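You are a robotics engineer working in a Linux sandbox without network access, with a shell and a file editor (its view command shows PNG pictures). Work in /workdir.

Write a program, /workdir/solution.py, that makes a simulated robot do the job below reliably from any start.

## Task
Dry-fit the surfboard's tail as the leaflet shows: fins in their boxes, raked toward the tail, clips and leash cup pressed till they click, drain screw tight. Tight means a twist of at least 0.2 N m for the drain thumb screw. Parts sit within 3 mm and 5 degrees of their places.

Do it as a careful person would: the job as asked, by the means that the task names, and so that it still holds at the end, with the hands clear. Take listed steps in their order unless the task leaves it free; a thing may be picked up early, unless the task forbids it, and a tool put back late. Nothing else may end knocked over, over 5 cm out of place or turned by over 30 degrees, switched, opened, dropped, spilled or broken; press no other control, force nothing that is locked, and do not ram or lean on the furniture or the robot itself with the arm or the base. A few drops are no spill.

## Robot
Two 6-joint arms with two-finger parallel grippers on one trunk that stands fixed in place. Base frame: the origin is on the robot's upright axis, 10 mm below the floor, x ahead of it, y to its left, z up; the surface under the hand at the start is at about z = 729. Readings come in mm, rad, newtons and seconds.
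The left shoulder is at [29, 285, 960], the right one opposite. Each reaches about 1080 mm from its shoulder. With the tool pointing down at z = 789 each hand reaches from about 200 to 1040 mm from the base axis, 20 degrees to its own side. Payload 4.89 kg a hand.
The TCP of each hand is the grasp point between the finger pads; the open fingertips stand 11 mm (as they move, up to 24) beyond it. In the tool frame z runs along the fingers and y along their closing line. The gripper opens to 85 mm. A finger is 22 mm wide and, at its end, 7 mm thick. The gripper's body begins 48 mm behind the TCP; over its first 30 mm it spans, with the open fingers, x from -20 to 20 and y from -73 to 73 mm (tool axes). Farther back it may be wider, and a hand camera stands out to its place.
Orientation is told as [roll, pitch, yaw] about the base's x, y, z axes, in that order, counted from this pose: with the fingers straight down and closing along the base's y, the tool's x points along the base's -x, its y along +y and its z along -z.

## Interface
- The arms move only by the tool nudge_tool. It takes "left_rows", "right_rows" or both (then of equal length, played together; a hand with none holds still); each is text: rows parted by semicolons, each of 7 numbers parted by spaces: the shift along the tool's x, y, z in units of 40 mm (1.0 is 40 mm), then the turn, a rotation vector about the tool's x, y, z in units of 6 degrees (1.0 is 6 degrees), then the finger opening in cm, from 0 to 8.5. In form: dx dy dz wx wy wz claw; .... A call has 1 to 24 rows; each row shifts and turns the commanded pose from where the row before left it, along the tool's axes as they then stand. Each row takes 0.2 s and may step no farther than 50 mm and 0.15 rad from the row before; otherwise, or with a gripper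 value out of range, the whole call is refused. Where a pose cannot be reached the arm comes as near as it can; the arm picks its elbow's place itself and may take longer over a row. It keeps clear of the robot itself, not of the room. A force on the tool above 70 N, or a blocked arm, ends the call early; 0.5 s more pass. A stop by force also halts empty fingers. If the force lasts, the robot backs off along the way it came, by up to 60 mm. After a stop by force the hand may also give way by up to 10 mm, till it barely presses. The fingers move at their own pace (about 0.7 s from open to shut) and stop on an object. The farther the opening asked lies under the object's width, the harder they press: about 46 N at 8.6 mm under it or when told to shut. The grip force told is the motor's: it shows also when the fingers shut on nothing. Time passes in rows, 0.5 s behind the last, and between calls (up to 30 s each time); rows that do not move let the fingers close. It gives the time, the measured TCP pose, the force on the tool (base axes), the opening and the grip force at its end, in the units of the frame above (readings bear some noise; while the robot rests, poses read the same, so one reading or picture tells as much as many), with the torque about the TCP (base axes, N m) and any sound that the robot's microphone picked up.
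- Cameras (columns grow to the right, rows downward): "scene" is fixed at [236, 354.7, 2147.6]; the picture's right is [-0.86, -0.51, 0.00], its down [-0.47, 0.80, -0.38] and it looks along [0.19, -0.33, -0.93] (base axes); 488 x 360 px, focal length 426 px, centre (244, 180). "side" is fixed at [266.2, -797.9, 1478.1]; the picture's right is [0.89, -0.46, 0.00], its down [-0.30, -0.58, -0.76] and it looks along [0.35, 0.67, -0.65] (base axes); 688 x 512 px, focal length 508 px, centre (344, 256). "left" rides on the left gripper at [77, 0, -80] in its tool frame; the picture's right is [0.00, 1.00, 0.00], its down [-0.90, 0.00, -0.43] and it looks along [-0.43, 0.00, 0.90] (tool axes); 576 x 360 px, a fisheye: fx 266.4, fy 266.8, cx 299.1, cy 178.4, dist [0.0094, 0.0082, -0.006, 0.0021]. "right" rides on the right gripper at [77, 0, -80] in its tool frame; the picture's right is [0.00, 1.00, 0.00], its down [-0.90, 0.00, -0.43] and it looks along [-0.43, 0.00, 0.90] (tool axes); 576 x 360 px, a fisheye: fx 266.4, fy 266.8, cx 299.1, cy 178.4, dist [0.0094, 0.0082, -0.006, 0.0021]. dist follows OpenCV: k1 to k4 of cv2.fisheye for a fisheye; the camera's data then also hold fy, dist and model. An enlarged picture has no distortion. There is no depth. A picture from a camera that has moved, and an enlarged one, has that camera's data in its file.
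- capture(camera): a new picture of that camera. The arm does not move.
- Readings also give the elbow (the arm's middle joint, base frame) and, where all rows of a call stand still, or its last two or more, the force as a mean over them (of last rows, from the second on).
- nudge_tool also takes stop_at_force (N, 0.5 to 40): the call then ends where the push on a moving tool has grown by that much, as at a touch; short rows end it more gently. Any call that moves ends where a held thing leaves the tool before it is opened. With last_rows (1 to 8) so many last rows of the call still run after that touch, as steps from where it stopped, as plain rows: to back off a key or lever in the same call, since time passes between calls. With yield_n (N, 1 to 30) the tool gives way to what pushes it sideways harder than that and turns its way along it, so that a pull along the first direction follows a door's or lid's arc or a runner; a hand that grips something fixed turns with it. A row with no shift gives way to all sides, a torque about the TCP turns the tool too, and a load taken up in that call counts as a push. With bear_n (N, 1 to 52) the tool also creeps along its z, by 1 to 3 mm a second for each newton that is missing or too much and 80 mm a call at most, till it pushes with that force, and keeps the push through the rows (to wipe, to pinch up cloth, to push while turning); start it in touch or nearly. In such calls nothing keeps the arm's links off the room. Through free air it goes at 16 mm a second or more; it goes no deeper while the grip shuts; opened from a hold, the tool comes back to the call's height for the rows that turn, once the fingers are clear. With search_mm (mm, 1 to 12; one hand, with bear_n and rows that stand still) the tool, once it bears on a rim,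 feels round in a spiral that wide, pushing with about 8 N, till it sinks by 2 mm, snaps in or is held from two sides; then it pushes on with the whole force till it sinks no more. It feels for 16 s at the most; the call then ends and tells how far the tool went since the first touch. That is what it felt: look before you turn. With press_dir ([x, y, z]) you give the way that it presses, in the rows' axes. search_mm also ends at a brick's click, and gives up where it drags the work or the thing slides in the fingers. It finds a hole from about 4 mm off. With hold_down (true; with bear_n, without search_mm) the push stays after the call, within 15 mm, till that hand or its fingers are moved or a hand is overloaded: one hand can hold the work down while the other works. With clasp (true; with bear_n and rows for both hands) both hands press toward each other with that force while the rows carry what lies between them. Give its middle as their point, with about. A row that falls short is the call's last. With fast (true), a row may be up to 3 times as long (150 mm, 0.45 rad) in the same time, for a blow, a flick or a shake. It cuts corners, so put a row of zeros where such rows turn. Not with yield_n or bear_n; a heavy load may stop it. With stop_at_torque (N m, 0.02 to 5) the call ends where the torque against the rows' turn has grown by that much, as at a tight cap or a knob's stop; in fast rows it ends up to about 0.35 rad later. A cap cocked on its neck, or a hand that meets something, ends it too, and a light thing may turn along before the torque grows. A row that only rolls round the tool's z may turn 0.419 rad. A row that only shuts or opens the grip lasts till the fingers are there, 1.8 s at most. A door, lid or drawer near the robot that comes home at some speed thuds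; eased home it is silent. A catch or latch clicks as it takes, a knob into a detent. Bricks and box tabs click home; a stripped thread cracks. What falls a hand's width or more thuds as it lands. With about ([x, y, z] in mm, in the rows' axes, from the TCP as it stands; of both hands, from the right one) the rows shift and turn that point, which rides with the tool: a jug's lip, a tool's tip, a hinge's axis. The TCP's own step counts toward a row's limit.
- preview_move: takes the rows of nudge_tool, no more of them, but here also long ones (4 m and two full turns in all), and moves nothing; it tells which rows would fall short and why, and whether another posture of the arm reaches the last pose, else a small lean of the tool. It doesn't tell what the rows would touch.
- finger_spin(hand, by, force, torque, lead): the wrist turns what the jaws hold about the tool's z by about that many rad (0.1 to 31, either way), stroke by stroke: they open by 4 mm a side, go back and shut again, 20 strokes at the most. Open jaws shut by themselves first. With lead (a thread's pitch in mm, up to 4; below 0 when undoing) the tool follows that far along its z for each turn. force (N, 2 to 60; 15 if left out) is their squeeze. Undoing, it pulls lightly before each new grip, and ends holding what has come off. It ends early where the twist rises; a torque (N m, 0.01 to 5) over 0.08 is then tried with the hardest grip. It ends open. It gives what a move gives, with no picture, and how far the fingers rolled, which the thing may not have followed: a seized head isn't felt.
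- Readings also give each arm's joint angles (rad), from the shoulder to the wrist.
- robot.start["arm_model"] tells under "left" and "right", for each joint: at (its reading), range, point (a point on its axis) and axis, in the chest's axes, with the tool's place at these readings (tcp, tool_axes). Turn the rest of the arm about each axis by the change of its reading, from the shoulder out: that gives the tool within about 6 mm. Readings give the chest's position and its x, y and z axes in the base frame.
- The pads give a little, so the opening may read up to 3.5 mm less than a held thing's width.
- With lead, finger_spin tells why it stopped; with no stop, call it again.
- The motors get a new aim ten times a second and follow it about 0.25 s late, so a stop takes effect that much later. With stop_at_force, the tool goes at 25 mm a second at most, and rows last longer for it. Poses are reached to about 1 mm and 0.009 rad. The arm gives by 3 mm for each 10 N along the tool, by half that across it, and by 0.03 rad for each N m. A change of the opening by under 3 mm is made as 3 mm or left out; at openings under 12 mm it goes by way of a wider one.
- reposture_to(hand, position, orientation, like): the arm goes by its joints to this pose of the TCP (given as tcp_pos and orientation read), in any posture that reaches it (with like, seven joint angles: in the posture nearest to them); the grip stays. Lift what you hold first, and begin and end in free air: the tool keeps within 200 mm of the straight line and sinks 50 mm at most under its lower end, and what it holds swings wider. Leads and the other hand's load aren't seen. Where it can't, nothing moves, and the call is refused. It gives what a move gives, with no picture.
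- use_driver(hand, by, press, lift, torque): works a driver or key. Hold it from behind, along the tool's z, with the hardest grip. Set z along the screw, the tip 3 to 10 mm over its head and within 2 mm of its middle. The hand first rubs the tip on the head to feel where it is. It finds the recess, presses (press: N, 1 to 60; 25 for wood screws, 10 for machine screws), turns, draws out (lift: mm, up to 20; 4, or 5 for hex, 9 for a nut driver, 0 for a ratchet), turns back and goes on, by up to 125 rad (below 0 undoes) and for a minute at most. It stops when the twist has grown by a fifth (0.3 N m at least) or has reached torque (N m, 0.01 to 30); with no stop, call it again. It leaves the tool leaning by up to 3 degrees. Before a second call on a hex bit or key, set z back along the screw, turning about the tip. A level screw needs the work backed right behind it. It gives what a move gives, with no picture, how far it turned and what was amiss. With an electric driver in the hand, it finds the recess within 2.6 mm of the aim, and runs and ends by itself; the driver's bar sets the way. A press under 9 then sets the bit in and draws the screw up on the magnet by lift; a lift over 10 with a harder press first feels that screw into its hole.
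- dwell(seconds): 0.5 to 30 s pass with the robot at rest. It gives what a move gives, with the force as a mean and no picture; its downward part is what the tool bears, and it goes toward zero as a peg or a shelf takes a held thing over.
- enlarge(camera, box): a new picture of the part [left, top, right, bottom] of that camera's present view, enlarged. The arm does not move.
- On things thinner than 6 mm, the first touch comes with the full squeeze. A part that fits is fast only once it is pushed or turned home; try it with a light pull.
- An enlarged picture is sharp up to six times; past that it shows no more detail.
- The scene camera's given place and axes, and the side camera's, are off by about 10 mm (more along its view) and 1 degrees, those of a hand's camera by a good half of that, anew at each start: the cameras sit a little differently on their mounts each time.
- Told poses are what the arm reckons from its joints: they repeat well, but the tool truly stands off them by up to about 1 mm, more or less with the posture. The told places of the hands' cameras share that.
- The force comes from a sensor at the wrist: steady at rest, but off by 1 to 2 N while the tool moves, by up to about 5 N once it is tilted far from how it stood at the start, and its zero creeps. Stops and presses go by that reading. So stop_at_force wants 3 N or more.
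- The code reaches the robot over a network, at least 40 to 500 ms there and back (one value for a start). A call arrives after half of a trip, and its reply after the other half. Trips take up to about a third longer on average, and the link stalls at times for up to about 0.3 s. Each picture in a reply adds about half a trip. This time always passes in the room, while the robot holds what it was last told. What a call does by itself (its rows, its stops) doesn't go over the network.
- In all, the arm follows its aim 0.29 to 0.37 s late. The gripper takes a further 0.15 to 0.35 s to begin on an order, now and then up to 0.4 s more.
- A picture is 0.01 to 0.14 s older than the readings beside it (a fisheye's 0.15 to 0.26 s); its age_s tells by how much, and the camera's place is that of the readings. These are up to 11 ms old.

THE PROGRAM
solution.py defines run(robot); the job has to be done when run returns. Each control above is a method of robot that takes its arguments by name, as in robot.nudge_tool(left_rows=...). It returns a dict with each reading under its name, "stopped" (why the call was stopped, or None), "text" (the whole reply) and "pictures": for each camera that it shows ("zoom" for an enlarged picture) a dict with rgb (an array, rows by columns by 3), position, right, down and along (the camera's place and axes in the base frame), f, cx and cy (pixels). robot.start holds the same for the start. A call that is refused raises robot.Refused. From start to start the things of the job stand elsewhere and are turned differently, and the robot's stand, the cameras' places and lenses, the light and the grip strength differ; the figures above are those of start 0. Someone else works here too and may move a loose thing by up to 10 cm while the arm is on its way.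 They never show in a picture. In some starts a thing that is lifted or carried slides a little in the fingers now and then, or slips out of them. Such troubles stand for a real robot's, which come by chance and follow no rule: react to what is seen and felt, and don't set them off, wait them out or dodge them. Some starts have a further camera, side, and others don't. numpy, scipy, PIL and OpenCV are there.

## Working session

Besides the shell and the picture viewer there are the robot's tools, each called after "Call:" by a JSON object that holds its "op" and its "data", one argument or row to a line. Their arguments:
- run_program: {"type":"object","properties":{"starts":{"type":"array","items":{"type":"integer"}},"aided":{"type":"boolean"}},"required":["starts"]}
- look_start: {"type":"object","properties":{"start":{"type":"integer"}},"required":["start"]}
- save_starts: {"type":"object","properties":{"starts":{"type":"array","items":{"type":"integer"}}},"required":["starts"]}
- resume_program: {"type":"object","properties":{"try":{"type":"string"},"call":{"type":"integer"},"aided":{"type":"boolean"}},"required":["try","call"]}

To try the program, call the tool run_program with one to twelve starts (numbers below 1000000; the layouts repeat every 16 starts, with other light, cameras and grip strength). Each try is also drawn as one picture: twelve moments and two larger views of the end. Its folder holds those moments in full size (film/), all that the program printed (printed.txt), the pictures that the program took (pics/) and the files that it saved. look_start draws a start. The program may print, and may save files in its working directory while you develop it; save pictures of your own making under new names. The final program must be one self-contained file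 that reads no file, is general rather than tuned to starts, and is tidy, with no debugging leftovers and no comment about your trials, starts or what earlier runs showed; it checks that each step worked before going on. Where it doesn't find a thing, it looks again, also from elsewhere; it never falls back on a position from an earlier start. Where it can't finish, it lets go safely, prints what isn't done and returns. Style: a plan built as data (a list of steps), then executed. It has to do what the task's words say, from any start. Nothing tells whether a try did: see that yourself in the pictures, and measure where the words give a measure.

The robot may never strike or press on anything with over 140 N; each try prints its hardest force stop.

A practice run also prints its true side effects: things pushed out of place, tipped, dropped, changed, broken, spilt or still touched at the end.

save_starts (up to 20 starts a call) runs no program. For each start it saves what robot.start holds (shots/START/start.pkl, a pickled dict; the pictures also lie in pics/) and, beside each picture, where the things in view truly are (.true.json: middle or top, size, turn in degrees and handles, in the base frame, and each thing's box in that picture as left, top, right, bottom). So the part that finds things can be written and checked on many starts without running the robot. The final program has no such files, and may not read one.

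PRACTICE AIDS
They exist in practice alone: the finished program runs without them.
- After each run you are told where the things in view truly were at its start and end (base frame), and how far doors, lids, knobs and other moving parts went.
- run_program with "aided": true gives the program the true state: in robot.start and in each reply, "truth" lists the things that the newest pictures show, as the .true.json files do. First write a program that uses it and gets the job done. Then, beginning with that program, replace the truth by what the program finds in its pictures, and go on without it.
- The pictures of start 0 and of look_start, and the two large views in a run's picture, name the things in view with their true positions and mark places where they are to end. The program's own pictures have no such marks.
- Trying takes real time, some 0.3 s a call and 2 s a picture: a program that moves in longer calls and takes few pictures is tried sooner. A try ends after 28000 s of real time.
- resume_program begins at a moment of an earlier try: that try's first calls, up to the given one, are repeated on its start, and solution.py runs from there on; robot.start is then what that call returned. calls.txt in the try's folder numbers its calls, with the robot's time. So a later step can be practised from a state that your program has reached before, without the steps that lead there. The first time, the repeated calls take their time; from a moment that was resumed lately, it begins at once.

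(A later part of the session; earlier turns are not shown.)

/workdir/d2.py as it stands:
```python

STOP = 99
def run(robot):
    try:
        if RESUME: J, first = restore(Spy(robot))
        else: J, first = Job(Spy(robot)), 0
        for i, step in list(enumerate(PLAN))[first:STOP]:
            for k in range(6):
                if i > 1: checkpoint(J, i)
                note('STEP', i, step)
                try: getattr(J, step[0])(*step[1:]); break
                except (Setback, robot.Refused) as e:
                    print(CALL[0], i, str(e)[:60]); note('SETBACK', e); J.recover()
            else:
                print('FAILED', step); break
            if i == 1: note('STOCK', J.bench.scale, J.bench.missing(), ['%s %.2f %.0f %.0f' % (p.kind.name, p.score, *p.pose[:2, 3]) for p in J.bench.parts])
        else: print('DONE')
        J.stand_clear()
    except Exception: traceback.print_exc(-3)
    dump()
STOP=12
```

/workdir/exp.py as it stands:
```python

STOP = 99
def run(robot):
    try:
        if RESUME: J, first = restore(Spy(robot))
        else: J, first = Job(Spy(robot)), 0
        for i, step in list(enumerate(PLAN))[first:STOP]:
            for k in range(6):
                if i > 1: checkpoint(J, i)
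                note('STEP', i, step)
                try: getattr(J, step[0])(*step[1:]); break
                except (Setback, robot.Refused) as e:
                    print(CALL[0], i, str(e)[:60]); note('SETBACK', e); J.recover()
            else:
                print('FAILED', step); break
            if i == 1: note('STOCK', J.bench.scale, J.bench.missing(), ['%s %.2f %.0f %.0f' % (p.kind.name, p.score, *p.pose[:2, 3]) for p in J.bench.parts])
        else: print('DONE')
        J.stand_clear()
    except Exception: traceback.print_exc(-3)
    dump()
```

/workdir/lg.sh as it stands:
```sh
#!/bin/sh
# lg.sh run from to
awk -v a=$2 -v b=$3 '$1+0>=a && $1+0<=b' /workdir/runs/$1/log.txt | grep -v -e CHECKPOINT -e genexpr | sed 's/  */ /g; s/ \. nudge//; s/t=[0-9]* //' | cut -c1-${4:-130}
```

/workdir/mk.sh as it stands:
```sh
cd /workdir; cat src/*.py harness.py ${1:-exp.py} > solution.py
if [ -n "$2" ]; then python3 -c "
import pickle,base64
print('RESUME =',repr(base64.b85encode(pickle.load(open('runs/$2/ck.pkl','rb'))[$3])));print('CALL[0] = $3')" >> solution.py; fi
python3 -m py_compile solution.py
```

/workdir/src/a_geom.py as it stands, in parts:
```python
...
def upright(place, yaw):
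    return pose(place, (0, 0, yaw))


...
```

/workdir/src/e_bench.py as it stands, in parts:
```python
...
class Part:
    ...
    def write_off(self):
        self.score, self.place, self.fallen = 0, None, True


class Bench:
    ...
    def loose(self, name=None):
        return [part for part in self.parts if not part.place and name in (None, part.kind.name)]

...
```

View /workdir/runs/055_start129/film.png

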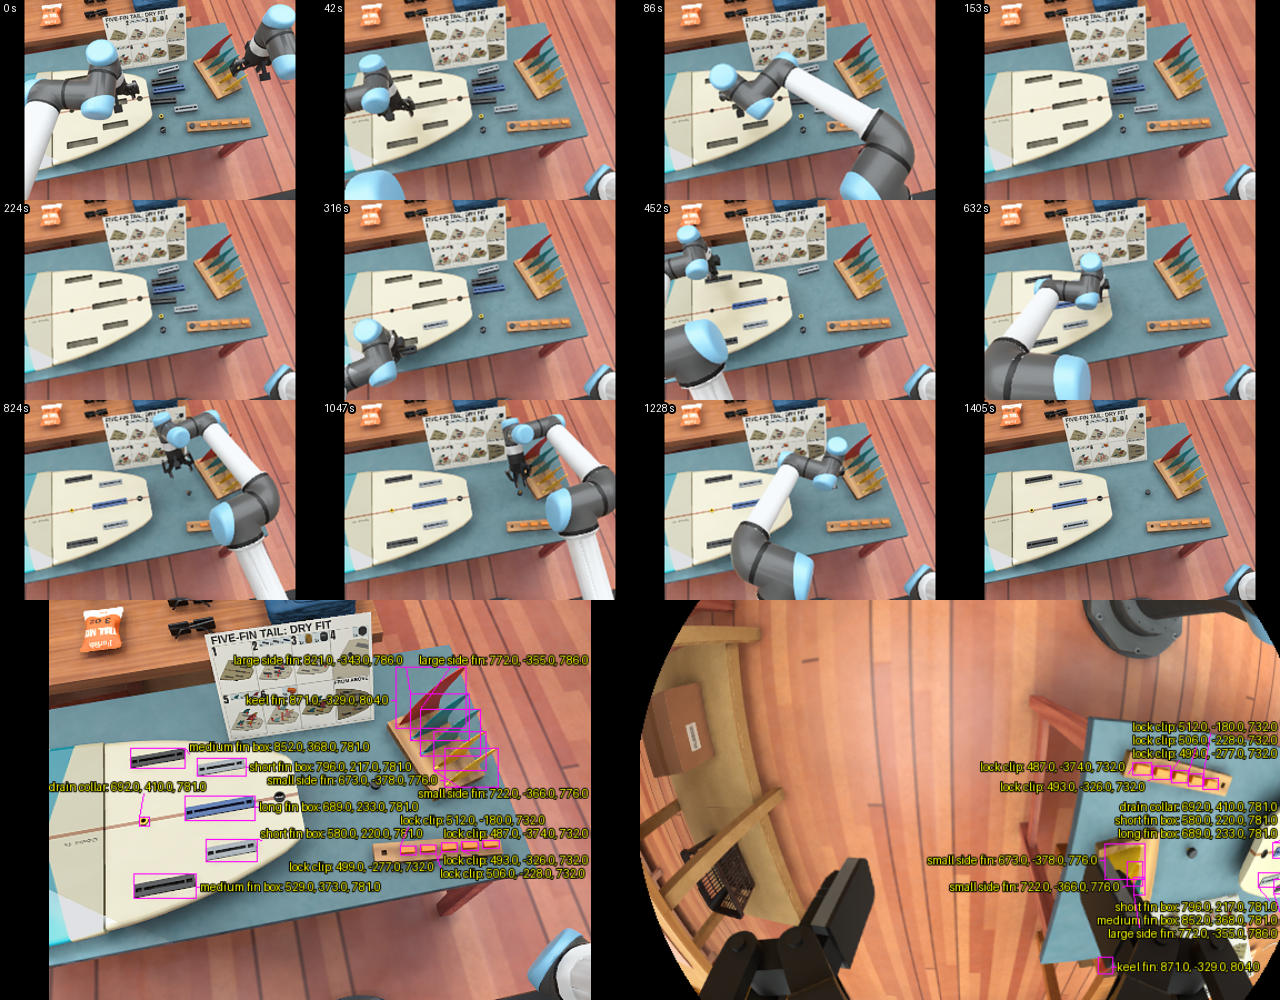

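```bash
cd /workdir && cat pp.py show.py; ls runs/055_start129 runs/055_start129/pics | head -150 | tr '\n' ' '; sed -n '225,481p' runs/055_start129/calls.txt | cut -c1-100 | grep -v 'nudge_tool' | head -20; head -5 runs/055_start129/calls.txt | cut -c1-300
```

```text
exec(open('/workdir/show.py').read().split("if __name__")[0])
ims=[]
for a in sys.argv[1:]:
    if '_' in a:
        fs=sorted(glob.glob(f'/workdir/runs/{a}/pics/*_zoom.png'),key=lambda f:int(f.split('/')[-1].split('_')[0]))
        calls=[int(l.split()[0]) for l in open(f'/workdir/runs/{a}/calls.txt') if 'enlarge' in l]
    else:
        lo,hi=map(int,a.split('-'))
        for c,f in zip(calls,fs):
            if lo<=c<=hi:
                im=cv2.resize(loadpic(f)['rgb'],(160,160),interpolation=cv2.INTER_AREA); cv2.putText(im,str(c),(3,14),0,.5,(255,0,255)); ims.append(im)
grid(ims,8,'/workdir/v/m.png')
exec(open('/workdir/dev.py').read())
import sys,re,os
def scale_of(run): return float([l for l in open(f'/workdir/runs/{run}/log.txt') if 'STOCK' in l][0].split()[2])
def zooms(run):
    fs=sorted(glob.glob(f'/workdir/runs/{run}/pics/*_zoom.png'),key=lambda f:int(f.split('/')[-1].split('_')[0]))
    calls=[int(re.match(r'\s*(\d+)',l).group(1)) for l in open(f'/workdir/runs/{run}/calls.txt') if 'enlarge' in l]
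    calls=calls[len(calls)-len(fs):] if len(fs)<len(calls) else calls
    last=max(int(l.split()[0]) for l in open(f'/workdir/runs/{run}/log.txt') if l[:1].isdigit())
    off=int(open(f'/workdir/runs/{run}/calls.txt').read().split('\n')[-2].split()[0])-last
    return dict(zip([c-off for c in calls],fs))
def shot_of(run,r,Z=None):
    sh=Shot(loadpic((Z or zooms(run))[r['call']]),np.eye(4)); sh.eye=r['eye']; return sh
def picture(run,c,size=400,last=1):
    R=pickle.load(open(f'/workdir/runs/{run}/rec.pkl','rb')); Z=zooms(run)
    im=loadpic(Z[c])['rgb'].copy(); txt=f'{run} {c}'
    rs=[r for r in R if r['call']==c]
    for r in sorted(rs,key=lambda r:r['q'])[-last:]:
        sh=shot_of(run,r,Z); e=r['edges'][r['vis'],:3]
        if len(e):
            draw(im,sh,apply(rs[0]['guess'],rs[0]['edges'][rs[0]['vis'],:3]),(0,255,255)); draw(im,sh,apply(r['T'],e),(255,0,255))
        txt+=' q%.2f'%r['q']
    im=cv2.resize(im,(size,size),interpolation=cv2.INTER_AREA); cv2.putText(im,txt[:40],(3,14),0,.5,(255,0,255)); return im
import zlib,io
class _U(pickle.Unpickler):
    def find_class(self,m,n):
        return globals()[n] if n in ('Job','Arm','Shot','Bench','Part','Kind','Solid') else super().find_class(m,n)
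def ckpts(run): return pickle.load(open(f'/workdir/runs/{run}/ck.pkl','rb'))
def job_at(run,call=None):
    C=ckpts(run); return _U(io.BytesIO(zlib.decompress(C[call or min(C)]))).load()[0]
if __name__=='__main__' and sys.argv[0].endswith('show.py'):
    ims=[]
    for a in sys.argv[1:]:
        if '_' in a: run=a
        else: ims.append(picture(run,int(a)))
    grid(ims,4,'/workdir/v/m.png')
runs/055_start129: calls.txt film film.png pics printed.txt solution.py  runs/055_start129/pics: 000_left.json 000_left.png 000_right.json 000_right.png 000_scene.json 000_scene.png 000_side.json 000_side.png 004_zoom.json 004_zoom.png 007_zoom.json 007_zoom.png 011_zoom.json 011_zoom.png 014_zoom.json 014_zoom.png 017_zoom.json 017_zoom.png 019_zoom.json 019_zoom.png 022_zoom.json 022_zoom.png 024_zoom.json 024_zoom.png 027_zoom.json 027_zoom.png 034_zoom.json 034_zoom.png 037_zoom.json 037_zoom.png 041_zoom.json 041_zoom.png 044_zoom.json 044_zoom.png 047_zoom.json 047_zoom.png 051_zoom.json 051_zoom.png 054_zoom.json 054_zoom.png 056_zoom.json 056_zoom.png 059_zoom.json 059_zoom.png 061_zoom.json 061_zoom.png 064_zoom.json 064_zoom.png 067_zoom.json 067_zoom.png 070_zoom.json 070_zoom.png 076_zoom.json 076_zoom.png 091_zoom.json 091_zoom.png 094_zoom.json 094_zoom.png 096_zoom.json 096_zoom.png 101_zoom.json 101_zoom.png 109_zoom.json 109_zoom.png 110_zoom.json 110_zoom.png 121_zoom.json 121_zoom.png 136_zoom.json 136_zoom.png 146_zoom.json 146_zoom.png 147_zoom.json 147_zoom.png 158_zoom.json 158_zoom.png 171_zoom.json 171_zoom.png 177_zoom.json 177_zoom.png 178_zoom.json 178_zoom.png 184_zoom.json 184_zoom.png 198_zoom.json 198_zoom.png 206_zoom.json 206_zoom.png 207_zoom.json 207_zoom.png 215_zoom.json 215_zoom.png 229_zoom.json 229_zoom.png 236_zoom.json 236_zoom.png 237_zoom.json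 237_zoom.png 245_zoom.json 245_zoom.png 259_zoom.json 259_zoom.png 265_zoom.json 265_zoom.png 266_zoom.json 266_zoom.png 284_zoom.json 284_zoom.png 291_zoom.json 291_zoom.png 292_zoom.json 292_zoom.png 314_zoom.json 314_zoom.png 324_zoom.json 324_zoom.png 326_zoom.json 326_zoom.png 328_zoom.json 328_zoom.png 334_zoom.json 334_zoom.png 336_zoom.json 336_zoom.png 338_zoom.json 338_zoom.png 349_zoom.json 349_zoom.png 351_zoom.json 351_zoom.png 353_zoom.json 353_zoom.png 357_zoom.json 357_zoom.png 368_zoom.json 368_zoom.png 371_zoom.json 371_zoom.png 373_zoom.json 373_zoom.png 378_zoom.json 225 549.0 s enlarge
242 583.1 s enlarge
248 598.8 s enlarge
249 600.3 s enlarge
270 644.7 s enlarge
279 667.2 s enlarge
281 675.9 s enlarge
283 680.3 s enlarge
288 704.0 s enlarge
290 708.4 s enlarge
292 724.9 s enlarge
302 749.5 s enlarge
304 758.0 s enlarge
306 762.5 s enlarge
309 785.1 s enlarge
320 815.5 s enlarge
322 824.2 s enlarge
324 828.3 s enlarge
329 857.8 s enlarge
336 876.8 s enlarge
1 4.1 s nudge_tool
2 7.0 s nudge_tool
3 7.4 s enlarge
4 13.1 s nudge_tool
5 13.6 s enlarge
```

```bash
cd /workdir && python3 pp.py 055_start129 270-481 && (cat exp.py; echo "STOP=10") > d2.py && sh mk.sh d2.py
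```

```text
(no output)
```

View /workdir/v/m.png

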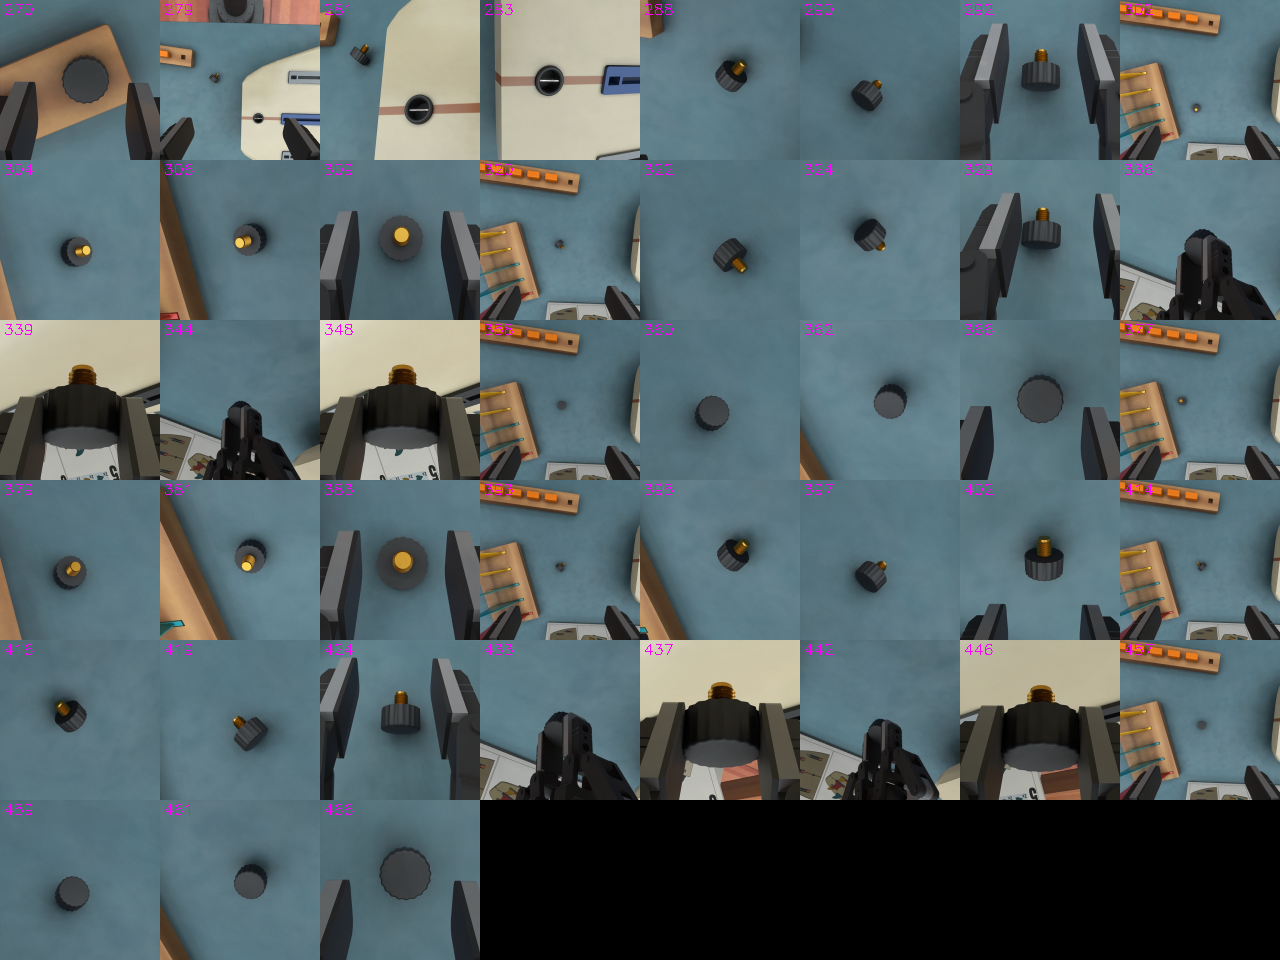

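Call:
{"op": "run_program", "data": {
  "starts": [129]
}}

```text
start 129: the program ran to its end; ended at 821 s after 296 calls; force stops 0; side effects: none; picture: runs/056_start129/film.png
truly, at the start (base frame, mm): long fin box middle [738.0, -63.0, 722.0], turned -93.0 degrees; keel fin middle [871.0, -329.0, 804.0], turned 104.0 degrees; short fin box middle [614.0, -121.0, 722.0], turned -94.0 degrees; small side fin middle [673.0, -378.0, 776.0], turned 104.0 degrees; short fin box middle [849.0, -85.0, 722.0], turned -86.0 degrees; small side fin middle [722.0, -366.0, 776.0], turned 104.0 degrees; medium fin box middle [791.0, -50.0, 722.0], turned -91.0 degrees; large side fin middle [772.0, -355.0, 786.0], turned 104.0 degrees; medium fin box middle [681.0, -20.0, 722.0], turned -98.0 degrees; large side fin middle [821.0, -343.0, 786.0], turned 104.0 degrees; drain collar middle [599.0, 6.0, 722.0], turned -61.0 degrees; lock clip middle [487.0, -374.0, 732.0], turned -98.0 degrees; lock clip middle [493.0, -326.0, 732.0], turned -98.0 degrees; lock clip middle [499.0, -277.0, 732.0], turned -98.0 degrees; lock clip middle [506.0, -228.0, 732.0], turned -98.0 degrees; lock clip middle [512.0, -180.0, 732.0], turned -98.0 degrees
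truly, at the end (base frame, mm): long fin box middle [689.0, 233.0, 781.0], turned -91.0 degrees; keel fin middle [871.0, -329.0, 804.0], turned 104.0 degrees; short fin box middle [580.0, 220.0, 781.0], turned -91.0 degrees; small side fin middle [673.0, -378.0, 776.0], turned 104.0 degrees; short fin box middle [796.0, 216.0, 781.0], turned -91.0 degrees; small side fin middle [722.0, -366.0, 776.0], turned 104.0 degrees; medium fin box middle [852.0, 368.0, 781.0], turned -91.0 degrees; large side fin middle [772.0, -355.0, 786.0], turned 104.0 degrees; medium fin box middle [529.0, 373.0, 781.0], turned -91.0 degrees; large side fin middle [821.0, -343.0, 786.0], turned 104.0 degrees; drain collar middle [692.0, 410.0, 781.0], turned 2.0 degrees; lock clip middle [487.0, -374.0, 732.0], turned -98.0 degrees; lock clip middle [493.0, -326.0, 732.0], turned -98.0 degrees; lock clip middle [499.0, -277.0, 732.0], turned -98.0 degrees; lock clip middle [506.0, -228.0, 732.0], turned -98.0 degrees; lock clip middle [512.0, -180.0, 732.0], turned -98.0 degrees
92 3 the left arm was held up: stopped in row 4 (left hand): the 
DONE
```

```bash
cd /workdir && cat src/f_grasps.py && cat drop.py && grep CHECKPOINT runs/056_start129/log.txt | tr '\n' ' '; sed -n '268,372p' runs/055_start129/calls.txt | awk '{printf "%s:%s:%s ", $1, $2, substr($4,1,1)}'
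```

```text
# ------------------------------------------------------------------ grasps
# A grasp is the tool's pose in the frame of the part that it holds.

BITE = 10.0                     # how far the fingertips reach down a part's sides
PITCHES = (0, 0.17, -0.17, 0.35, -0.35, 0.52, -0.52)


def hold_at(x, z, pitch, turn=0.0, roll=0.0):
    """A grasp with the fingertips at x, z; without turn the camera is on the part's +x side."""
    return pose(turn=turn * UP) @ tool((x, 0, z), np.pi, pitch, roll) @ shift(z=-TIP)


def turns_of(kind):
    return np.arange(0, 2 * np.pi, np.pi / 4 if kind.name in UNKEYED else np.pi)


def between_pads(kind, grasp):
    """Where the part begins and ends along the closing line."""
    x, y, z = apply(inv(grasp), kind.points).T
    y = y[(abs(x) < 13) & (z < TIP + 1)]
    return (y.min(), y.max()) if len(y) else (0.0, 0.0)


def opening_for(kind, grasp):
    return min(85, np.ptp(between_pads(kind, grasp)) + (8 if kind.blade is None else 20))


def reach_in(kind, grasp):
    """How far a held part can go into its seat before the fingers would land."""
    return min(kind.depth, lowest(grasp, opening_for(kind, grasp) - 8) - 2)


def fitting_holds(kind):
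    """The grasps with which a part can be put into its seat, the best first."""
    if kind.blade is not None:
        x, z = 0.62 * kind.blade[0, 0] + 0.38 * kind.blade[-1, 0], 0.835 * kind.depth + 0.165 * kind.high[2]
        return [hold_at(x, z, pitch) for pitch in (-0.22, -0.35, -0.52)]
    return [hold_at(0, kind.high[2] - BITE + 8 * abs(np.sin(pitch)), pitch, turn)
            for pitch in PITCHES for turn in turns_of(kind)]


def tip_holds(kind):
    """Grasps near a fin's tip, which leave its root free for the other hand."""
    x, _, z = kind.blade[kind.blade[:, 2].argmax()] + (34, 0, -38)
    return [hold_at(x, z + higher, pitch) for pitch in (1.05, 0.87, 0.7, 0.52) for higher in (0, 6, 12)]


def pressing_holds(kind):
    """Tool poses whose lowest edge of the fingertips lies on the middle of the part's top."""
    return [hold_at(0, kind.high[2], pitch, turn) @ shift(x=11 * np.sign(pitch))
            for pitch in PITCHES for turn in turns_of(kind)]


def face_holds(kind):
    """Grasps by a fin's faces, all around its blade."""
    for edge, slant, way in itertools.product(kind.rim()[4::7], (0, 0.5, -0.5), (0, np.pi)):
        x, _, z = edge[:3] - 16 * edge[6:9]
        yield hold_at(x, z, slant - np.arctan2(edge[6], edge[8])) @ pose(turn=way * UP)


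def fin_holds(kind):
    """Grasps on a fallen fin, by its faces or across the toe of its tab, each with a figure for how poorly it holds."""
    yield from ((grasp, 0) for grasp in face_holds(kind))
    toe = shift(kind.body.high[0] - 8.5, 0, kind.depth / 2)
    for face, pitch, way in itertools.product(kind.faces[1:], (0, 0.15, -0.2, -0.4, -0.6), (0, np.pi)):
        yield toe @ pose(turn=face) @ hold_at(0, 0, pitch) @ pose((11, 0, 0), way * UP), 10 + 10 * abs(pitch)


def body_holds(part):
    """Grasps from above on a part as it lies, each with a figure for how poorly it holds."""
    body = part.kind.body
    spins = np.arange(-1, 3) * np.pi / 8 if body.round else (0,)
    for spin, face, turn in itertools.product(spins, part.kind.faces, np.arange(4) * np.pi / 2):
        frame = pose((body.low + body.high) / 2, spin * UP) @ pose(turn=face) @ pose(turn=turn * UP)
        length, width, height = abs(frame[:3, :3].T) @ (body.high - body.low)
        if tilt_of(part.pose @ frame) > 0.8 or width > 75:
            continue
        reach, places = min(height / 2, 12), int(max(0, length / 2 - 10) / 15)
        depths = 1 + (abs(frame[2, 2]) > 0.9) if body.round else 3      # a round part squirts from a shallow hold
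        for place, pitch, roll, shallow in itertools.product(
                range(-places, places + 1), (0, 0.4, -0.4, 0.78, -0.78, 1.05, -1.05), (0, 0.15, -0.15, 0.3, -0.3),
                range(depths)):
            grasp = frame @ hold_at(15 * place, height / 2 - reach, pitch, roll=roll)
            yield grasp @ shift(z=reach * (0.3 - 0.4 * shallow)), abs(place) + 2 * shallow ** 2 * (1 + 10 * abs(roll))


def lifting_holds(part):
    """The grasps of either sort around which the hand fits; first those that right the part most, and are handiest."""
    kind, holds = part.kind, []
    for grasp, flaw in body_holds(part) if kind.blade is None else fin_holds(kind):
        grasp = grasp @ shift(y=np.mean(between_pads(kind, grasp)))
        palm = hand_blocks(np.ptp(between_pads(kind, grasp)))[4:]
        if (part.pose @ grasp)[2, 2] < -0.4 and distances(apply(inv(grasp), kind.points), palm).min() > 1:
            holds.append((stance(kind, grasp)[0], awkwardness(part.pose @ grasp) + flaw, grasp))
    return [grasp for *_, grasp in sorted(holds, key=lambda hold: hold[:2])]


def clears_floor(part, grasp):
    """Whether the hand comes from above and stays over the part's lowest point."""
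    T = part.pose @ grasp
    return T[2, 2] < -0.4 and lowest(T, opening_for(part.kind, grasp)) > part.points[:, 2].min()


def righting_holds(part, rank):
    """Those of the lifting holds that lead to a face of better rank."""
    return [grasp for grasp in lifting_holds(part) if stance(part.kind, grasp)[0] < rank and clears_floor(part, grasp)]


def stance(kind, grasp):
    """The rank of the best face on which a part that is held so can be set down, and the tool's pose for that."""
    square = pose(turn=kind.body.round * np.arctan2(grasp[0, 1], grasp[1, 1]) * UP) @ grasp
    for rank, face in enumerate(kind.faces):
        T = kind.resting(face) @ square
        steep = 0.8 if kind.name not in HOSTS and not rank else 0.45    # a narrow foot is only let go from above
        if T[2, 2] < -steep and abs(T[2, 1]) < 0.5 and lowest(T, opening_for(kind, grasp)) > 0:
            return rank, T
    T = kind.resting(swing(grasp[:3, 2], -UP)) @ grasp
    return len(FACES), shift(z=max(0, -lowest(T, opening_for(kind, grasp)))) @ T


def awkwardness(T):
    """How far a tool pose is from hanging straight down with the camera toward the robot."""
    _, _, _, *lean, yaw = split(T)
    return 8 * np.hypot(*lean) + 30 * abs(T[2, 1]) + 2 * max(0, -T[2, 0]) + (yaw + 0.6) ** 2 / 5

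# staged drops: the fingers are opened somewhere along a carry
LEFT = [np.inf]; RNG = [None]
_play = Arm.play
def play(self, poses, **options):
    if self.part and not options and len(poses) > 2:
        d = np.cumsum([gap(A, B)[0] for A, B in zip([self.aim] + poses, poses)])
        if d[-1] > LEFT[0]:
            k = int(np.argmax(d > LEFT[0])); LEFT[0] = np.inf
            if k > 20: _play(self, poses[:k - 10]); poses = poses[k - 10:]; k = 10
            rows, aim, w = [], self.aim, min(85, self.width + 14)
            for i, T in enumerate(poses[:k + 3]):
                step, aim = inv(aim) @ T, T
                rows.append(" ".join(f"{v:.6f}" for v in np.r_[step[:3, 3] / 40, np.degrees(turn_of(step)) / 6, w / 10 * (i >= k)]))
            self.call("nudge_tool", **{f"{self.hand}_rows": "; ".join(rows)}); self.aim = self.pose
            note('DROP', self.part.kind.name, six(self.held))
            return "staged drop: the held thing left the tool"
        LEFT[0] -= d[-1]
    return _play(self, poses, **options)
Arm.play = play
STOP = 99; CHANCE = 1.0; SEED = 0
def run(robot):
    rng = np.random.default_rng(SEED + int(abs(sum(robot.start['left_tcp_pos'])) * 10)); out = []
    try:
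        if RESUME: J, first = restore(Spy(robot))
        else: J, first = Job(Spy(robot)), 0
        for i, step in list(enumerate(PLAN))[first:STOP]:
            if i > 1 and step[1] not in HOSTS and not J.bench.fitted(HOSTS, step[2]): continue
            if i > 1 and rng.random() < CHANCE: LEFT[0] = rng.uniform(10, 800 if step[1] in TABS or step[1] == 'clip' else 520)
            c0 = CALL[0]
            for k in range(6):
                if i > 1: checkpoint(J, i)
                note('STEP', i, step)
                try: getattr(J, step[0])(*step[1:]); out.append('%d:%d' % (k, CALL[0] - c0)); break
                except (Setback, robot.Refused) as e:
                    note('SETBACK', e); J.recover(); why = str(e)
                    if why.startswith('no ') or k == 5:
                        print('FAILED', c0, CALL[0], i, why[:50]); LEFT[0] = np.inf
                        J.stand_clear(); J.bench.parts = [p for p in J.bench.parts if p.place or not p.fallen]
                        STOCK[step[1]] = sum(p.kind.name == step[1] for p in J.bench.parts)
                        break
        print(' '.join(out[2:])); LEFT[0] = np.inf
        J.stand_clear()
    except Exception: traceback.print_exc(-3)
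    dump()
52 CHECKPOINT 2 84 CHECKPOINT 3 94 CHECKPOINT 3 135 CHECKPOINT 4 170 CHECKPOINT 5 197 CHECKPOINT 6 223 CHECKPOINT 7 246 CHECKPOINT 8 270 CHECKPOINT 9 268:638.6:n 269:644.3:n 270:644.7:e 271:646.6:n 272:648.9:n 273:651.2:n 274:652.8:n 275:658.1:n 276:659.5:n 277:661.4:n 278:666.7:n 279:667.2:e 280:675.4:n 281:675.9:e 282:679.9:n 283:680.3:e 284:695.2:n 285:696.4:n 286:702.3:n 287:703.6:n 288:704.0:e 289:708.0:n 290:708.4:e 291:724.5:n 292:724.9:e 293:726.9:n 294:728.3:n 295:730.7:n 296:732.8:n 297:734.4:n 298:739.5:n 299:741.0:n 300:742.7:n 301:749.1:n 302:749.5:e 303:757.7:n 304:758.0:e 305:762.1:n 306:762.5:e 307:782.5:n 308:784.7:n 309:785.1:e 310:787.1:n 311:789.5:n 312:791.5:n 313:793.1:n 314:799.8:n 315:802.8:n 316:804.6:n 317:806.6:n 318:813.3:n 319:815.1:n 320:815.5:e 321:823.8:n 322:824.2:e 323:827.8:n 324:828.3:e 325:846.6:n 326:848.1:n 327:855.0:n 328:857.4:n 329:857.8:e 330:859.8:n 331:862.3:n 332:864.6:n 333:866.2:n 334:871.2:n 335:876.4:n 336:876.8:e 337:882.9:n 338:889.4:n 339:889.9:e 340:891.5:n 341:897.6:n 342:899.0:n 343:904.2:n 344:904.7:e 345:910.0:n 346:916.5:n 347:917.9:n 348:918.3:e 349:920.0:n 350:926.5:n 351:927.9:n 352:932.5:n 353:934.3:n 354:936.2:n 355:942.0:n 356:944.3:n 357:949.9:n 358:950.4:e 359:958.4:n 360:958.9:e 361:962.7:n 362:963.1:e 363:979.7:n 364:986.4:n 365:989.4:n 366:989.8:e 367:991.6:n 368:993.0:n 369:995.5:n 370:997.4:n 371:999.2:n 372:1000.6:n 
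```

```bash
cd /workdir && cat > graft.py <<'EOF'

# graft a checkpoint of another try onto this moment
_restore = restore
def restore(robot):
    J, label = _restore(robot)
    for a in J.arms:
        a.reply = robot.start; a.aim = a.pose; a.opening = min(85, a.width); a.part = None
    GRAFT(J)
    return J, label
EOF
(cat graft.py exp.py; cat <<'EOF'
STOP=10
def GRAFT(J):
    p, = J.bench.loose('screw'); p.write_off(); p.pose = upright((700,-150,J.bench.table),0); CALL[0]=319
EOF
) > d2.py; sh mk.sh d2.py 056_start129 270
```

```text
(no output)
```

Call:
{"op": "resume_program", "data": {
  "try": "055_start129",
  "call": 319
}}

```text
start 129: the program ran to its end; ended at 1596 s after 195 calls; force stops 0; side effects: none; picture: runs/057_start129/film.png
truly, at the start (base frame, mm): long fin box middle [738.0, -63.0, 722.0], turned -93.0 degrees; keel fin middle [871.0, -329.0, 804.0], turned 104.0 degrees; short fin box middle [614.0, -121.0, 722.0], turned -94.0 degrees; small side fin middle [673.0, -378.0, 776.0], turned 104.0 degrees; short fin box middle [849.0, -85.0, 722.0], turned -86.0 degrees; small side fin middle [722.0, -366.0, 776.0], turned 104.0 degrees; medium fin box middle [791.0, -50.0, 722.0], turned -91.0 degrees; large side fin middle [772.0, -355.0, 786.0], turned 104.0 degrees; medium fin box middle [681.0, -20.0, 722.0], turned -98.0 degrees; large side fin middle [821.0, -343.0, 786.0], turned 104.0 degrees; drain collar middle [599.0, 6.0, 722.0], turned -61.0 degrees; lock clip middle [487.0, -374.0, 732.0], turned -98.0 degrees; lock clip middle [493.0, -326.0, 732.0], turned -98.0 degrees; lock clip middle [499.0, -277.0, 732.0], turned -98.0 degrees; lock clip middle [506.0, -228.0, 732.0], turned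 -98.0 degrees; lock clip middle [512.0, -180.0, 732.0], turned -98.0 degrees
truly, at the end (base frame, mm): long fin box middle [689.0, 233.0, 781.0], turned -91.0 degrees; keel fin middle [871.0, -329.0, 804.0], turned 104.0 degrees; short fin box middle [580.0, 220.0, 781.0], turned -91.0 degrees; small side fin middle [673.0, -378.0, 776.0], turned 104.0 degrees; short fin box middle [796.0, 217.0, 781.0], turned -91.0 degrees; small side fin middle [722.0, -366.0, 776.0], turned 104.0 degrees; medium fin box middle [852.0, 368.0, 781.0], turned -91.0 degrees; large side fin middle [772.0, -355.0, 786.0], turned 104.0 degrees; medium fin box middle [529.0, 373.0, 781.0], turned -91.0 degrees; large side fin middle [821.0, -343.0, 786.0], turned 104.0 degrees; drain collar middle [692.0, 410.0, 781.0], turned 0.0 degrees; lock clip middle [487.0, -374.0, 732.0], turned -98.0 degrees; lock clip middle [493.0, -326.0, 732.0], turned -98.0 degrees; lock clip middle [499.0, -277.0, 732.0], turned -98.0 degrees; lock clip middle [506.0, -228.0, 732.0], turned -98.0 degrees; lock clip middle [512.0, -180.0, 732.0], turned -98.0 degrees
342 9 the screw has shifted in the fingers
352 9 the screw has shifted in the fingers
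370 9 the screw is not where it was
457 9 the screw has shifted in the fingers
466 9 the screw has shifted in the fingers
DONE
```

```bash
cd /workdir && sh lg.sh 057_start129 319 520 200 | grep -vE '^[0-9]+ (l|r) ' | cut -c1-150; grep enlarge runs/057_start129/calls.txt | awk '$1>319{printf "%s ", $1}'
```

```text
319 STEP 9 ('fit', 'screw', 'drain', 'tighten')
319 > seek screw [700.00 -150.00 710.81 | 0 0 0] drain
325 SEEK screw 0.68 [704.89 -147.46 724.00 | 1799 719 -1737] 0.82
325 > pick screw [704.89 -147.46 724.00 | 1799 719 -1737] left [-11.93 0.00 40.32 | 0 2622 -0] 33.84804437413106 False
330 LOOK 0.83 [-0.01 0.81 -1.99 | -2 -2 -0]
338 GAUGE 0.94 [1.12 0.61 4.53 | -10 -5 6]
338 > insert drain
340 ROUTES 0/78/85 0/95/85 0/94/85 0/94/85
342 HAND 0.05 [-0.68 0.92 -0.11 | -2 -3 1]
342 SETBACK the screw has shifted in the fingers
343 STEP 9 ('fit', 'screw', 'drain', 'tighten')
348 GAUGE 0.96 [-0.17 1.11 -0.09 | -12 13 7]
348 > insert drain
350 ROUTES 0/78/84 0/95/84 0/94/84 0/94/84
352 HAND 0.05 [-0.65 0.95 -0.10 | -2 -3 1]
352 SETBACK the screw has shifted in the fingers
353 STEP 9 ('fit', 'screw', 'drain', 'tighten')
353 > set_down left 
353 DOWN 0 True [689.59 -142.07 755.20 | 1010 2440 -273]
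357 > seek screw [699.68 -152.34 720.87 | -3 -3 -783] drain
367 SEEK screw 0.67 [690.77 -145.44 721.91 | -1337 1019 1902] 0.85
367 > pick screw [690.77 -145.44 721.91 | -1337 1019 1902] right [-14.71 3.64 36.35 | 318 2604 -85] 33.97792521724583 False
370 LOOK 0.41 [-0.29 -1.54 0.13 | 11 -2 0]
370 SETBACK the screw is not where it was
370 STEP 9 ('fit', 'screw', 'drain', 'tighten')
370 > seek screw [690.77 -145.44 721.91 | -1337 1019 1902] drain
377 SEEK screw 0.73 [691.41 -146.16 724.91 | -1679 691 1378] 0.85
377 > pick screw [691.41 -146.16 724.91 | -1679 691 1378] left [-24.64 -6.16 18.65 | -191 1562 191] 33.872854037548095 False
382 LOOK 0.89 [0.69 -1.40 -0.18 | 10 2 -0]
386 > set_down left 
386 DOWN 1 True [703.28 -147.43 748.94 | -1202 2902 0]
390 > seek screw [690.20 -160.81 723.46 | -774 1383 423] drain
399 SEEK screw 0.74 [685.69 -157.97 723.37 | -478 1568 787] 0.78
399 > pick screw [685.69 -157.97 723.37 | -478 1568 787] left [-14.71 3.64 36.35 | 318 2604 -85] 33.97792521724583 False
404 LOOK 0.83 [0.03 -0.87 1.00 | 22 -7 0]
408 > set_down left 
408 DOWN 0 True [688.37 -140.84 746.96 | 1013 2446 -270]
413 > seek screw [699.25 -151.79 711.02 | -4 -3 -545] drain
422 SEEK screw 0.80 [682.67 -216.85 738.53 | -3009 807 50] 0.96
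422 > pick screw [682.67 -216.85 738.53 | -3009 807 50] right [-14.25 -5.90 3.05 | -153 770 372] 34.108527002499706 False
425 LOOK 0.91 [0.07 -1.81 0.42 | 10 8 -0]
429 > set_down right 
429 DOWN 1 True [692.22 -158.42 738.97 | -912 2202 381]
434 > seek screw [689.56 -160.16 723.68 | -877 1318 311] drain
440 SEEK screw 0.73 [690.47 -159.63 723.79 | -652 1496 630] 0.81
440 > pick screw [690.47 -159.63 723.79 | -652 1496 630] left [-11.93 0.00 40.32 | 0 2622 -0] 33.84804437413106 False
445 LOOK 0.85 [-0.05 -0.75 1.17 | 15 -3 0]
453 GAUGE 0.89 [1.66 0.17 4.01 | -4 43 2]
453 > insert drain
454 ROUTES 0/79/85 0/95/85 0/94/85 0/94/85
457 HAND 0.05 [-0.56 0.97 -0.04 | -2 -5 1]
457 SETBACK the screw has shifted in the fingers
458 STEP 9 ('fit', 'screw', 'drain', 'tighten')
462 GAUGE 0.87 [-0.05 0.45 0.23 | -7 14 6]
462 > insert drain
463 ROUTES 0/79/85 0/95/85 0/94/85 0/94/85
466 HAND 0.05 [-0.39 0.52 -0.04 | -1 -3 1]
466 SETBACK the screw has shifted in the fingers
467 STEP 9 ('fit', 'screw', 'drain', 'tighten')
467 > set_down left 
467 DOWN 0 True [688.86 -141.51 756.22 | 990 2399 -306]
471 > seek screw [698.86 -152.52 706.22 | 0 -2 -784] drain
480 SEEK screw 0.87 [697.99 -153.27 710.46 | -20 -44 1153] 0.99
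480 > pick screw [697.99 -153.27 710.46 | -20 -44 1153] left [5.82 -5.82 40.81 | -1076 -2598 -190] 34.11046779622694 False
484 LOOK 0.94 [0.88 -1.15 0.17 | -1 5 0]
491 GAUGE 0.83 [0.91 0.17 3.40 | -7 78 13]
491 > insert drain
492 ROUTES 0/75/48 0/83/48 0/83/48 0/83/48
495 HAND 0.91 [-0.89 0.28 -1.01 | -2 -0 -0]
496 SEAT 0.99 [-0.30 -0.54 0.06 | 0 0 0] lean 0.00
501 SUNK 6.1 of 11.8
507 . finge l by=20 forc=25 torq=0.3 lead=1.5 [692.4 409.3 821.7] F [ 0.5 -1.2 0.7] w 37.1 {'fingers rolled': 17.279, 'strokes': 7}
508 . finge l by=20 forc=25 torq=0.3 lead=1.5 [691.5 409.7 820.7] F [ 0.8 -1. 0.9] w 38.4 the twist at the wrist rose to the torque asked for {'finger
512 PROUD -0.1
512 PROUD -0.1
321 323 325 330 338 342 348 352 362 364 367 370 373 375 377 382 395 397 399 404 418 420 422 425 436 438 440 445 453 457 462 466 476 478 480 484 491 495 496 
```

```bash
cd /workdir && python3 show.py 057_start129 323 325 330 338 342 367 370 457 && cat src/b_vision.py
```

```text
# ------------------------------------------------------------------ vision
# A set of edges is an array with one row per sample: point (3), tangent (3),
# outward direction (3) and sign (+1 brighter outward, -1 darker outward, 0 either).

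def segment(a, b, outward, sign=0, step=None):
    a, b = np.array(a, float), np.array(b, float)
    length = np.linalg.norm(b - a)
    count = max(1, int(length / step if step else length ** 0.65))
    points = a + (b - a) * ((np.arange(count) + 0.5) / count)[:, None]
    return np.c_[points, np.tile(np.r_[unit(b - a), outward, sign], (count, 1))]


def rectangle(length, width, sign=0, at=(0, 0, 0), corner=1.0):
    x, y = length / 2, width / 2
    sides = [segment((corner - x, s * y, 0), (x - corner, s * y, 0), (0, s, 0), sign) for s in (1, -1)]
    sides += [segment((s * x, corner - y, 0), (s * x, y - corner, 0), (s, 0, 0), sign, width / 9) for s in (1, -1)]
    return moved(shift(*at), np.vstack(sides))


def circle(diameter, sign=0, at=(0, 0, 0), count=40):
    angle = (np.arange(count) + 0.5) * 2 * np.pi / count
    outward = np.c_[np.cos(angle), np.sin(angle), np.zeros(count)]
    return np.c_[outward * diameter / 2 + at, np.cross(UP, outward), outward, np.full(count, sign)]


def moved(T, edges):
    R = T[:3, :3].T
    return np.c_[apply(T, edges[:, :3]), edges[:, 3:6] @ R, edges[:, 6:9] @ R, edges[:, 9]]


def blocked(origin, points, blocks):
    """Which points are hidden from origin by one of the blocks (pose, low corner, high corner)."""
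    hidden = np.zeros(len(points), bool)
    for T, low, high in blocks:
        start = apply(inv(T), origin)
        way = apply(inv(T), points) - start + 1e-9
        a, b = (low - start) / way, (high - start) / way
        enter, leave = np.minimum(a, b).max(1), np.maximum(a, b).min(1)
        hidden |= (enter < leave) & (enter < 1) & (leave > 0)
    return hidden


class Shot:
    """A picture with its camera, and with the blocks and points (screen) that may be in the way."""

    def __init__(self, picture, mount, blocks=(), screen=()):
        self.image = picture["rgb"].astype(np.float32)
        self.size = np.array(self.image.shape[1::-1])
        axes = Rotation.from_matrix(np.stack([picture[k] for k in ("right", "down", "along")], 1))
        self.told = pose(picture["position"], axes.as_rotvec())
        self.eye = self.told @ mount
        self.focal = np.array([picture["f"], picture.get("fy", picture["f"])])
        self.centre = np.array([picture["cx"], picture["cy"]]) - 0.5
        self.fisheye = picture["dist"] if picture.get("model") == "fisheye" else None
        self.blocks, self.screen = list(blocks), np.reshape(screen, (-1, 3))
        self.sign = 0           # what a part's outline looks like, as an edge's sign

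    def lens(self, points):
        """Pixels of points that are given in the camera's frame."""
        xy, z = points[..., :2], points[..., 2:]
        if self.fisheye is None:
            return self.centre + self.focal * xy / np.maximum(z, 1e-3)
        radius = np.linalg.norm(xy, axis=-1, keepdims=True) + 1e-9
        angle = np.arctan2(radius, z)
        bent = angle * np.polyval(np.r_[self.fisheye[::-1], 1], angle ** 2)
        return self.centre + self.focal * xy * bent / radius

    def pixels(self, points):
        return self.lens(apply(inv(self.eye), points))

    def within(self, pixels, border=2):
        return np.all((pixels > border) & (pixels < self.size - 1 - border), -1)

    def shows(self, points):
        eye = self.eye[:3, 3]
        screen = self.screen[self.screen[:, 2] > points[:, 2].min(initial=np.inf) + 6]
        screen = screen[self.within(self.pixels(screen), -40)]
        beside = ((screen - eye) ** 2).sum(1) - (unit(points - eye) @ (screen - eye).T) ** 2
        hidden = ((beside < 6.5 ** 2) & (screen[:, 2] > points[:, 2:] + 6)).any(1)
        return self.within(self.pixels(points), 5) & ~hidden & ~blocked(eye, points, self.blocks)

    def sample(self, pixels):
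        return cv2.remap(self.image, pixels.astype(np.float32), None, cv2.INTER_LINEAR,
                         borderMode=cv2.BORDER_REPLICATE)

    def colours(self, points):
        return self.sample(self.pixels(points)[None])[0]

    def tinted(self, hue):
        """The same view in grey, the brighter the more a thing leans toward that hue."""
        shot = copy.copy(self)
        weights = 80 * np.cos(np.radians(hue - np.array([0, 120, 240], np.float32)))
        shot.image = np.dstack([np.clip(100 + np.log(self.image + 20) @ weights, 0, None)] * 3)
        shot.sign = -1
        return shot

    def patches(self):
        """The contours of the large bright patches."""
        grey = cv2.GaussianBlur(self.image.mean(2), (0, 0), 1.5)
        for level in np.linspace(np.median(grey), grey.max(), 8)[1:-1]:
            contours, _ = cv2.findContours((grey > level).astype(np.uint8), cv2.RETR_EXTERNAL, cv2.CHAIN_APPROX_NONE)
            yield from (contour[:, 0] for contour in contours
                        if 0.005 < cv2.contourArea(contour) / self.focal.prod() < 0.5)

    def plan_view(self, centre, radius, step):
        """The level plane through centre as seen from above: picture, its points, and where it is valid."""
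        line = np.arange(-radius, radius + step / 2, step)
        x, y = np.meshgrid(line, line)
        points = np.stack([x, y, 0 * x], -1) + centre
        pixels = self.pixels(points)
        return self.sample(pixels), points, self.within(pixels)

    def trace(self, edges, reach):
        """Look across each edge (camera's frame) for the picture's own edge, up to reach mm away.

        Returns which were found, their pixels, their normals and the pixels per mm.
        """
        at = self.lens(edges[:, :3])
        along = unit(self.lens(edges[:, :3] + 0.3 * edges[:, 3:6]) - at)
        across = along[:, ::-1] * (1, -1)
        outward = self.lens(edges[:, :3] + 0.3 * edges[:, 6:9]) - at
        across *= np.where((across * outward).sum(1) < 0, -1, 1)[:, None]
        zoom = self.focal[0] / np.maximum(edges[:, 2], 1.0)
        typical = np.median(zoom)
        blur, span = max(0.8, 0.14 * typical), max(2.0, reach * typical)
        offsets = np.arange(-int(2 * span + 6 * blur), int(2 * span + 6 * blur) + 1) / 2
        line = at[:, None] + offsets[None, :, None] * across[:, None]
        strips = np.linspace(-1, 1, 5) * max(1.5, 0.6 * typical)
        profile = np.mean([self.sample(line + s * along[:, None]) for s in strips], 0)
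        slope = gaussian_filter1d(profile, 2 * blur, axis=1, order=1) * 5 * blur
        sign = edges[:, 9:]
        strength = np.where(sign == 0, np.sqrt((slope ** 2).mean(2)), sign * slope.mean(2))
        before, here, after = strength[:, :-2], strength[:, 1:-1], strength[:, 2:]
        faintest = np.minimum(4.0, 0.8 + 0.05 * profile.mean(2)[:, 1:-1])
        peak = (here > before) & (here >= after) & (here > faintest) & (abs(offsets[1:-1]) <= span)
        best = np.argmax(peak * here * np.exp(-(offsets[1:-1] / span) ** 2), 1)
        pick = np.arange(len(edges)), best
        curve = np.minimum(before[pick] - 2 * here[pick] + after[pick], -1e-6)
        found = peak[pick] & self.within(at)
        offset = np.where(found, offsets[best + 1] + 0.25 * (before[pick] - after[pick]) / curve, 0)
        return found, at + offset[:, None] * across, across, zoom


def refine(views, guess, spread, reaches=(3.0, 1.5, 0.8)):
    """Move a pose till its edges lie on those of the pictures; each view is a shot with its edges.

    spread tells how far off the guess may be, along and about its own axes.
    Returns the pose and the share of the visible edges that agree with it, in their worse half.
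    """
    views = [(shot, edges[shot.shows(apply(guess, edges[:, :3]))]) for shot, edges in views]
    views = [(shot, inv(shot.eye) @ guess, edges) for shot, edges in views if len(edges) >= 8]
    if not views:
        return guess, 0.0
    points, spread, x = np.vstack([edges[:, :3] for *_, edges in views]), np.array(spread, float), np.zeros(6)
    for reach in reaches:
        traces = [shot.trace(moved(seen @ pose(x[:3], x[3:]), edges), reach) for shot, seen, edges in views]
        found, at, across, zoom = map(np.concatenate, zip(*traces))

        def misses(v):
            pixels = np.vstack([shot.lens(apply(seen @ pose(v[:3], v[3:]), edges[:, :3]))
                                for shot, seen, edges in views])
            return (((pixels - at) * across).sum(1) / zoom)[found]

        slope = np.stack([misses(x + 1e-3 * d) - misses(x - 1e-3 * d) for d in np.diag(spread)], 1) / 2e-3
        miss = misses(x)
        for softness in (0.6, 0.4, 0.25, 0.2, 0.2):
            tolerance = np.maximum(softness * reach, 0.4 / zoom[found])
            weighted = slope.T * (800.0 / len(points) / (1 + (miss / tolerance) ** 2))
            step = np.linalg.solve(weighted @ slope + np.eye(6), weighted @ miss + x / spread)
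            x, miss = x - spread * step, miss - slope @ step
    agree = np.zeros(len(points))
    agree[found] = np.maximum(0, 1 - (misses(x) / np.maximum(max(0.7, 0.6 * reach), 1.8 / zoom[found])) ** 2)
    lengthwise = np.argsort(points[:, np.ptp(points, axis=0).argmax()])
    return guess @ pose(x[:3], x[3:]), min(half.mean() for half in np.array_split(agree[lengthwise], 2))


NUDGES = [shift(x, y) for x, y in itertools.product((0, 2, -2), repeat=2)]     # for a fit that may stick


def best_fit(fits):
    """The best of the (pose, score) pairs; a nearly perfect one ends the search."""
    best = None, -np.inf
    for fit in fits:
        best = max(best, fit, key=lambda fit: fit[1])
        if best[1] > 0.92:
            break
    return best


def whitened(contour):
    """A closed contour made equally wide in all directions, and the centre and stretch that undo this."""
    m = cv2.moments(contour.astype(np.float32))
    centre = np.array([m["m10"], m["m01"]]) / m["m00"]
    stretch = np.linalg.cholesky(np.array([(m["mu20"], m["mu11"]), (m["mu11"], m["mu02"])]) / m["m00"])
    return (contour - centre) @ np.linalg.inv(stretch).T, centre, stretch


def match(shot, outline, contour):
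    """The poses in which a closed outline in the plane y = 0 looks like the contour in the picture."""
    model, (seen, centre, stretch) = whitened(outline[:, ::2])[0] @ (1, 1j), whitened(contour)
    turned = np.exp(1j * np.arange(0, 2 * np.pi, 0.1))[:, None, None] * [model, model.conj()]
    turned = np.stack([turned.real, turned.imag], -1).reshape(-1, len(model), 2)
    misses = cKDTree(seen).query(turned)[0].mean(1)
    rays = (turned[misses.argmin()] @ stretch.T + centre - shot.centre) / shot.focal
    _, turns, places, _ = cv2.solvePnPGeneric(outline, rays, np.eye(3), None, flags=cv2.SOLVEPNP_IPPE)
    return [shot.eye @ pose(place.ravel(), turn) for turn, place in zip(turns, places)
            if misses.min() < 0.2 and np.isfinite([turn, place]).all()]


def detect(shot, edges, centre, radius, yaws, count, step):
    """The likeliest upright poses, near centre and at its height, of a flat pattern of edges."""
    half = int(np.linalg.norm(edges[:, :2], axis=1).max() / step) + 2
    image, points, valid = shot.plan_view(centre, radius + half * step, step / 2)
    image, points, valid = cv2.GaussianBlur(image, (0, 0), 1.6)[::2, ::2], points[::2, ::2], valid[::2, ::2]
    gy, gx = (g * valid[..., None] for g in np.gradient(np.log(image + 20), axis=(0, 1)))
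    power = (gx ** 2 + gy ** 2).mean(2) + 0.025 ** 2
    fields = np.dstack([gx.mean(2) / np.sqrt(power), gy.mean(2) / np.sqrt(power),
                        (gx ** 2 - gy ** 2).mean(2) / power, 2 * (gx * gy).mean(2) / power]).astype(np.float32)
    scores = []
    for yaw in yaws:
        turned = moved(upright((0, 0, 0), yaw), edges)
        column, row = np.round(turned[:, :2] / step).astype(int).T + half
        nx, ny, sign = turned[:, 6], turned[:, 7], turned[:, 9]
        template = np.zeros((2 * half + 1, 2 * half + 1, 4), np.float32)
        np.add.at(template, (row, column),
                  np.c_[sign * nx, sign * ny, (sign == 0) * (nx ** 2 - ny ** 2), (sign == 0) * 2 * nx * ny])
        scores.append(cv2.matchTemplate(fields, template / len(edges), cv2.TM_CCORR))
    score, which = np.max(scores, 0), np.argmax(scores, 0)
    found = []
    for _ in range(count):
        row, column = np.unravel_index(score.argmax(), score.shape)
        if score[row, column] < 0.25:
            break
        found.append(upright(points[row + half, column + half], yaws[which[row, column]]))
        cv2.circle(score, (int(column), int(row)), 11, -1.0, -1)
    return found
```

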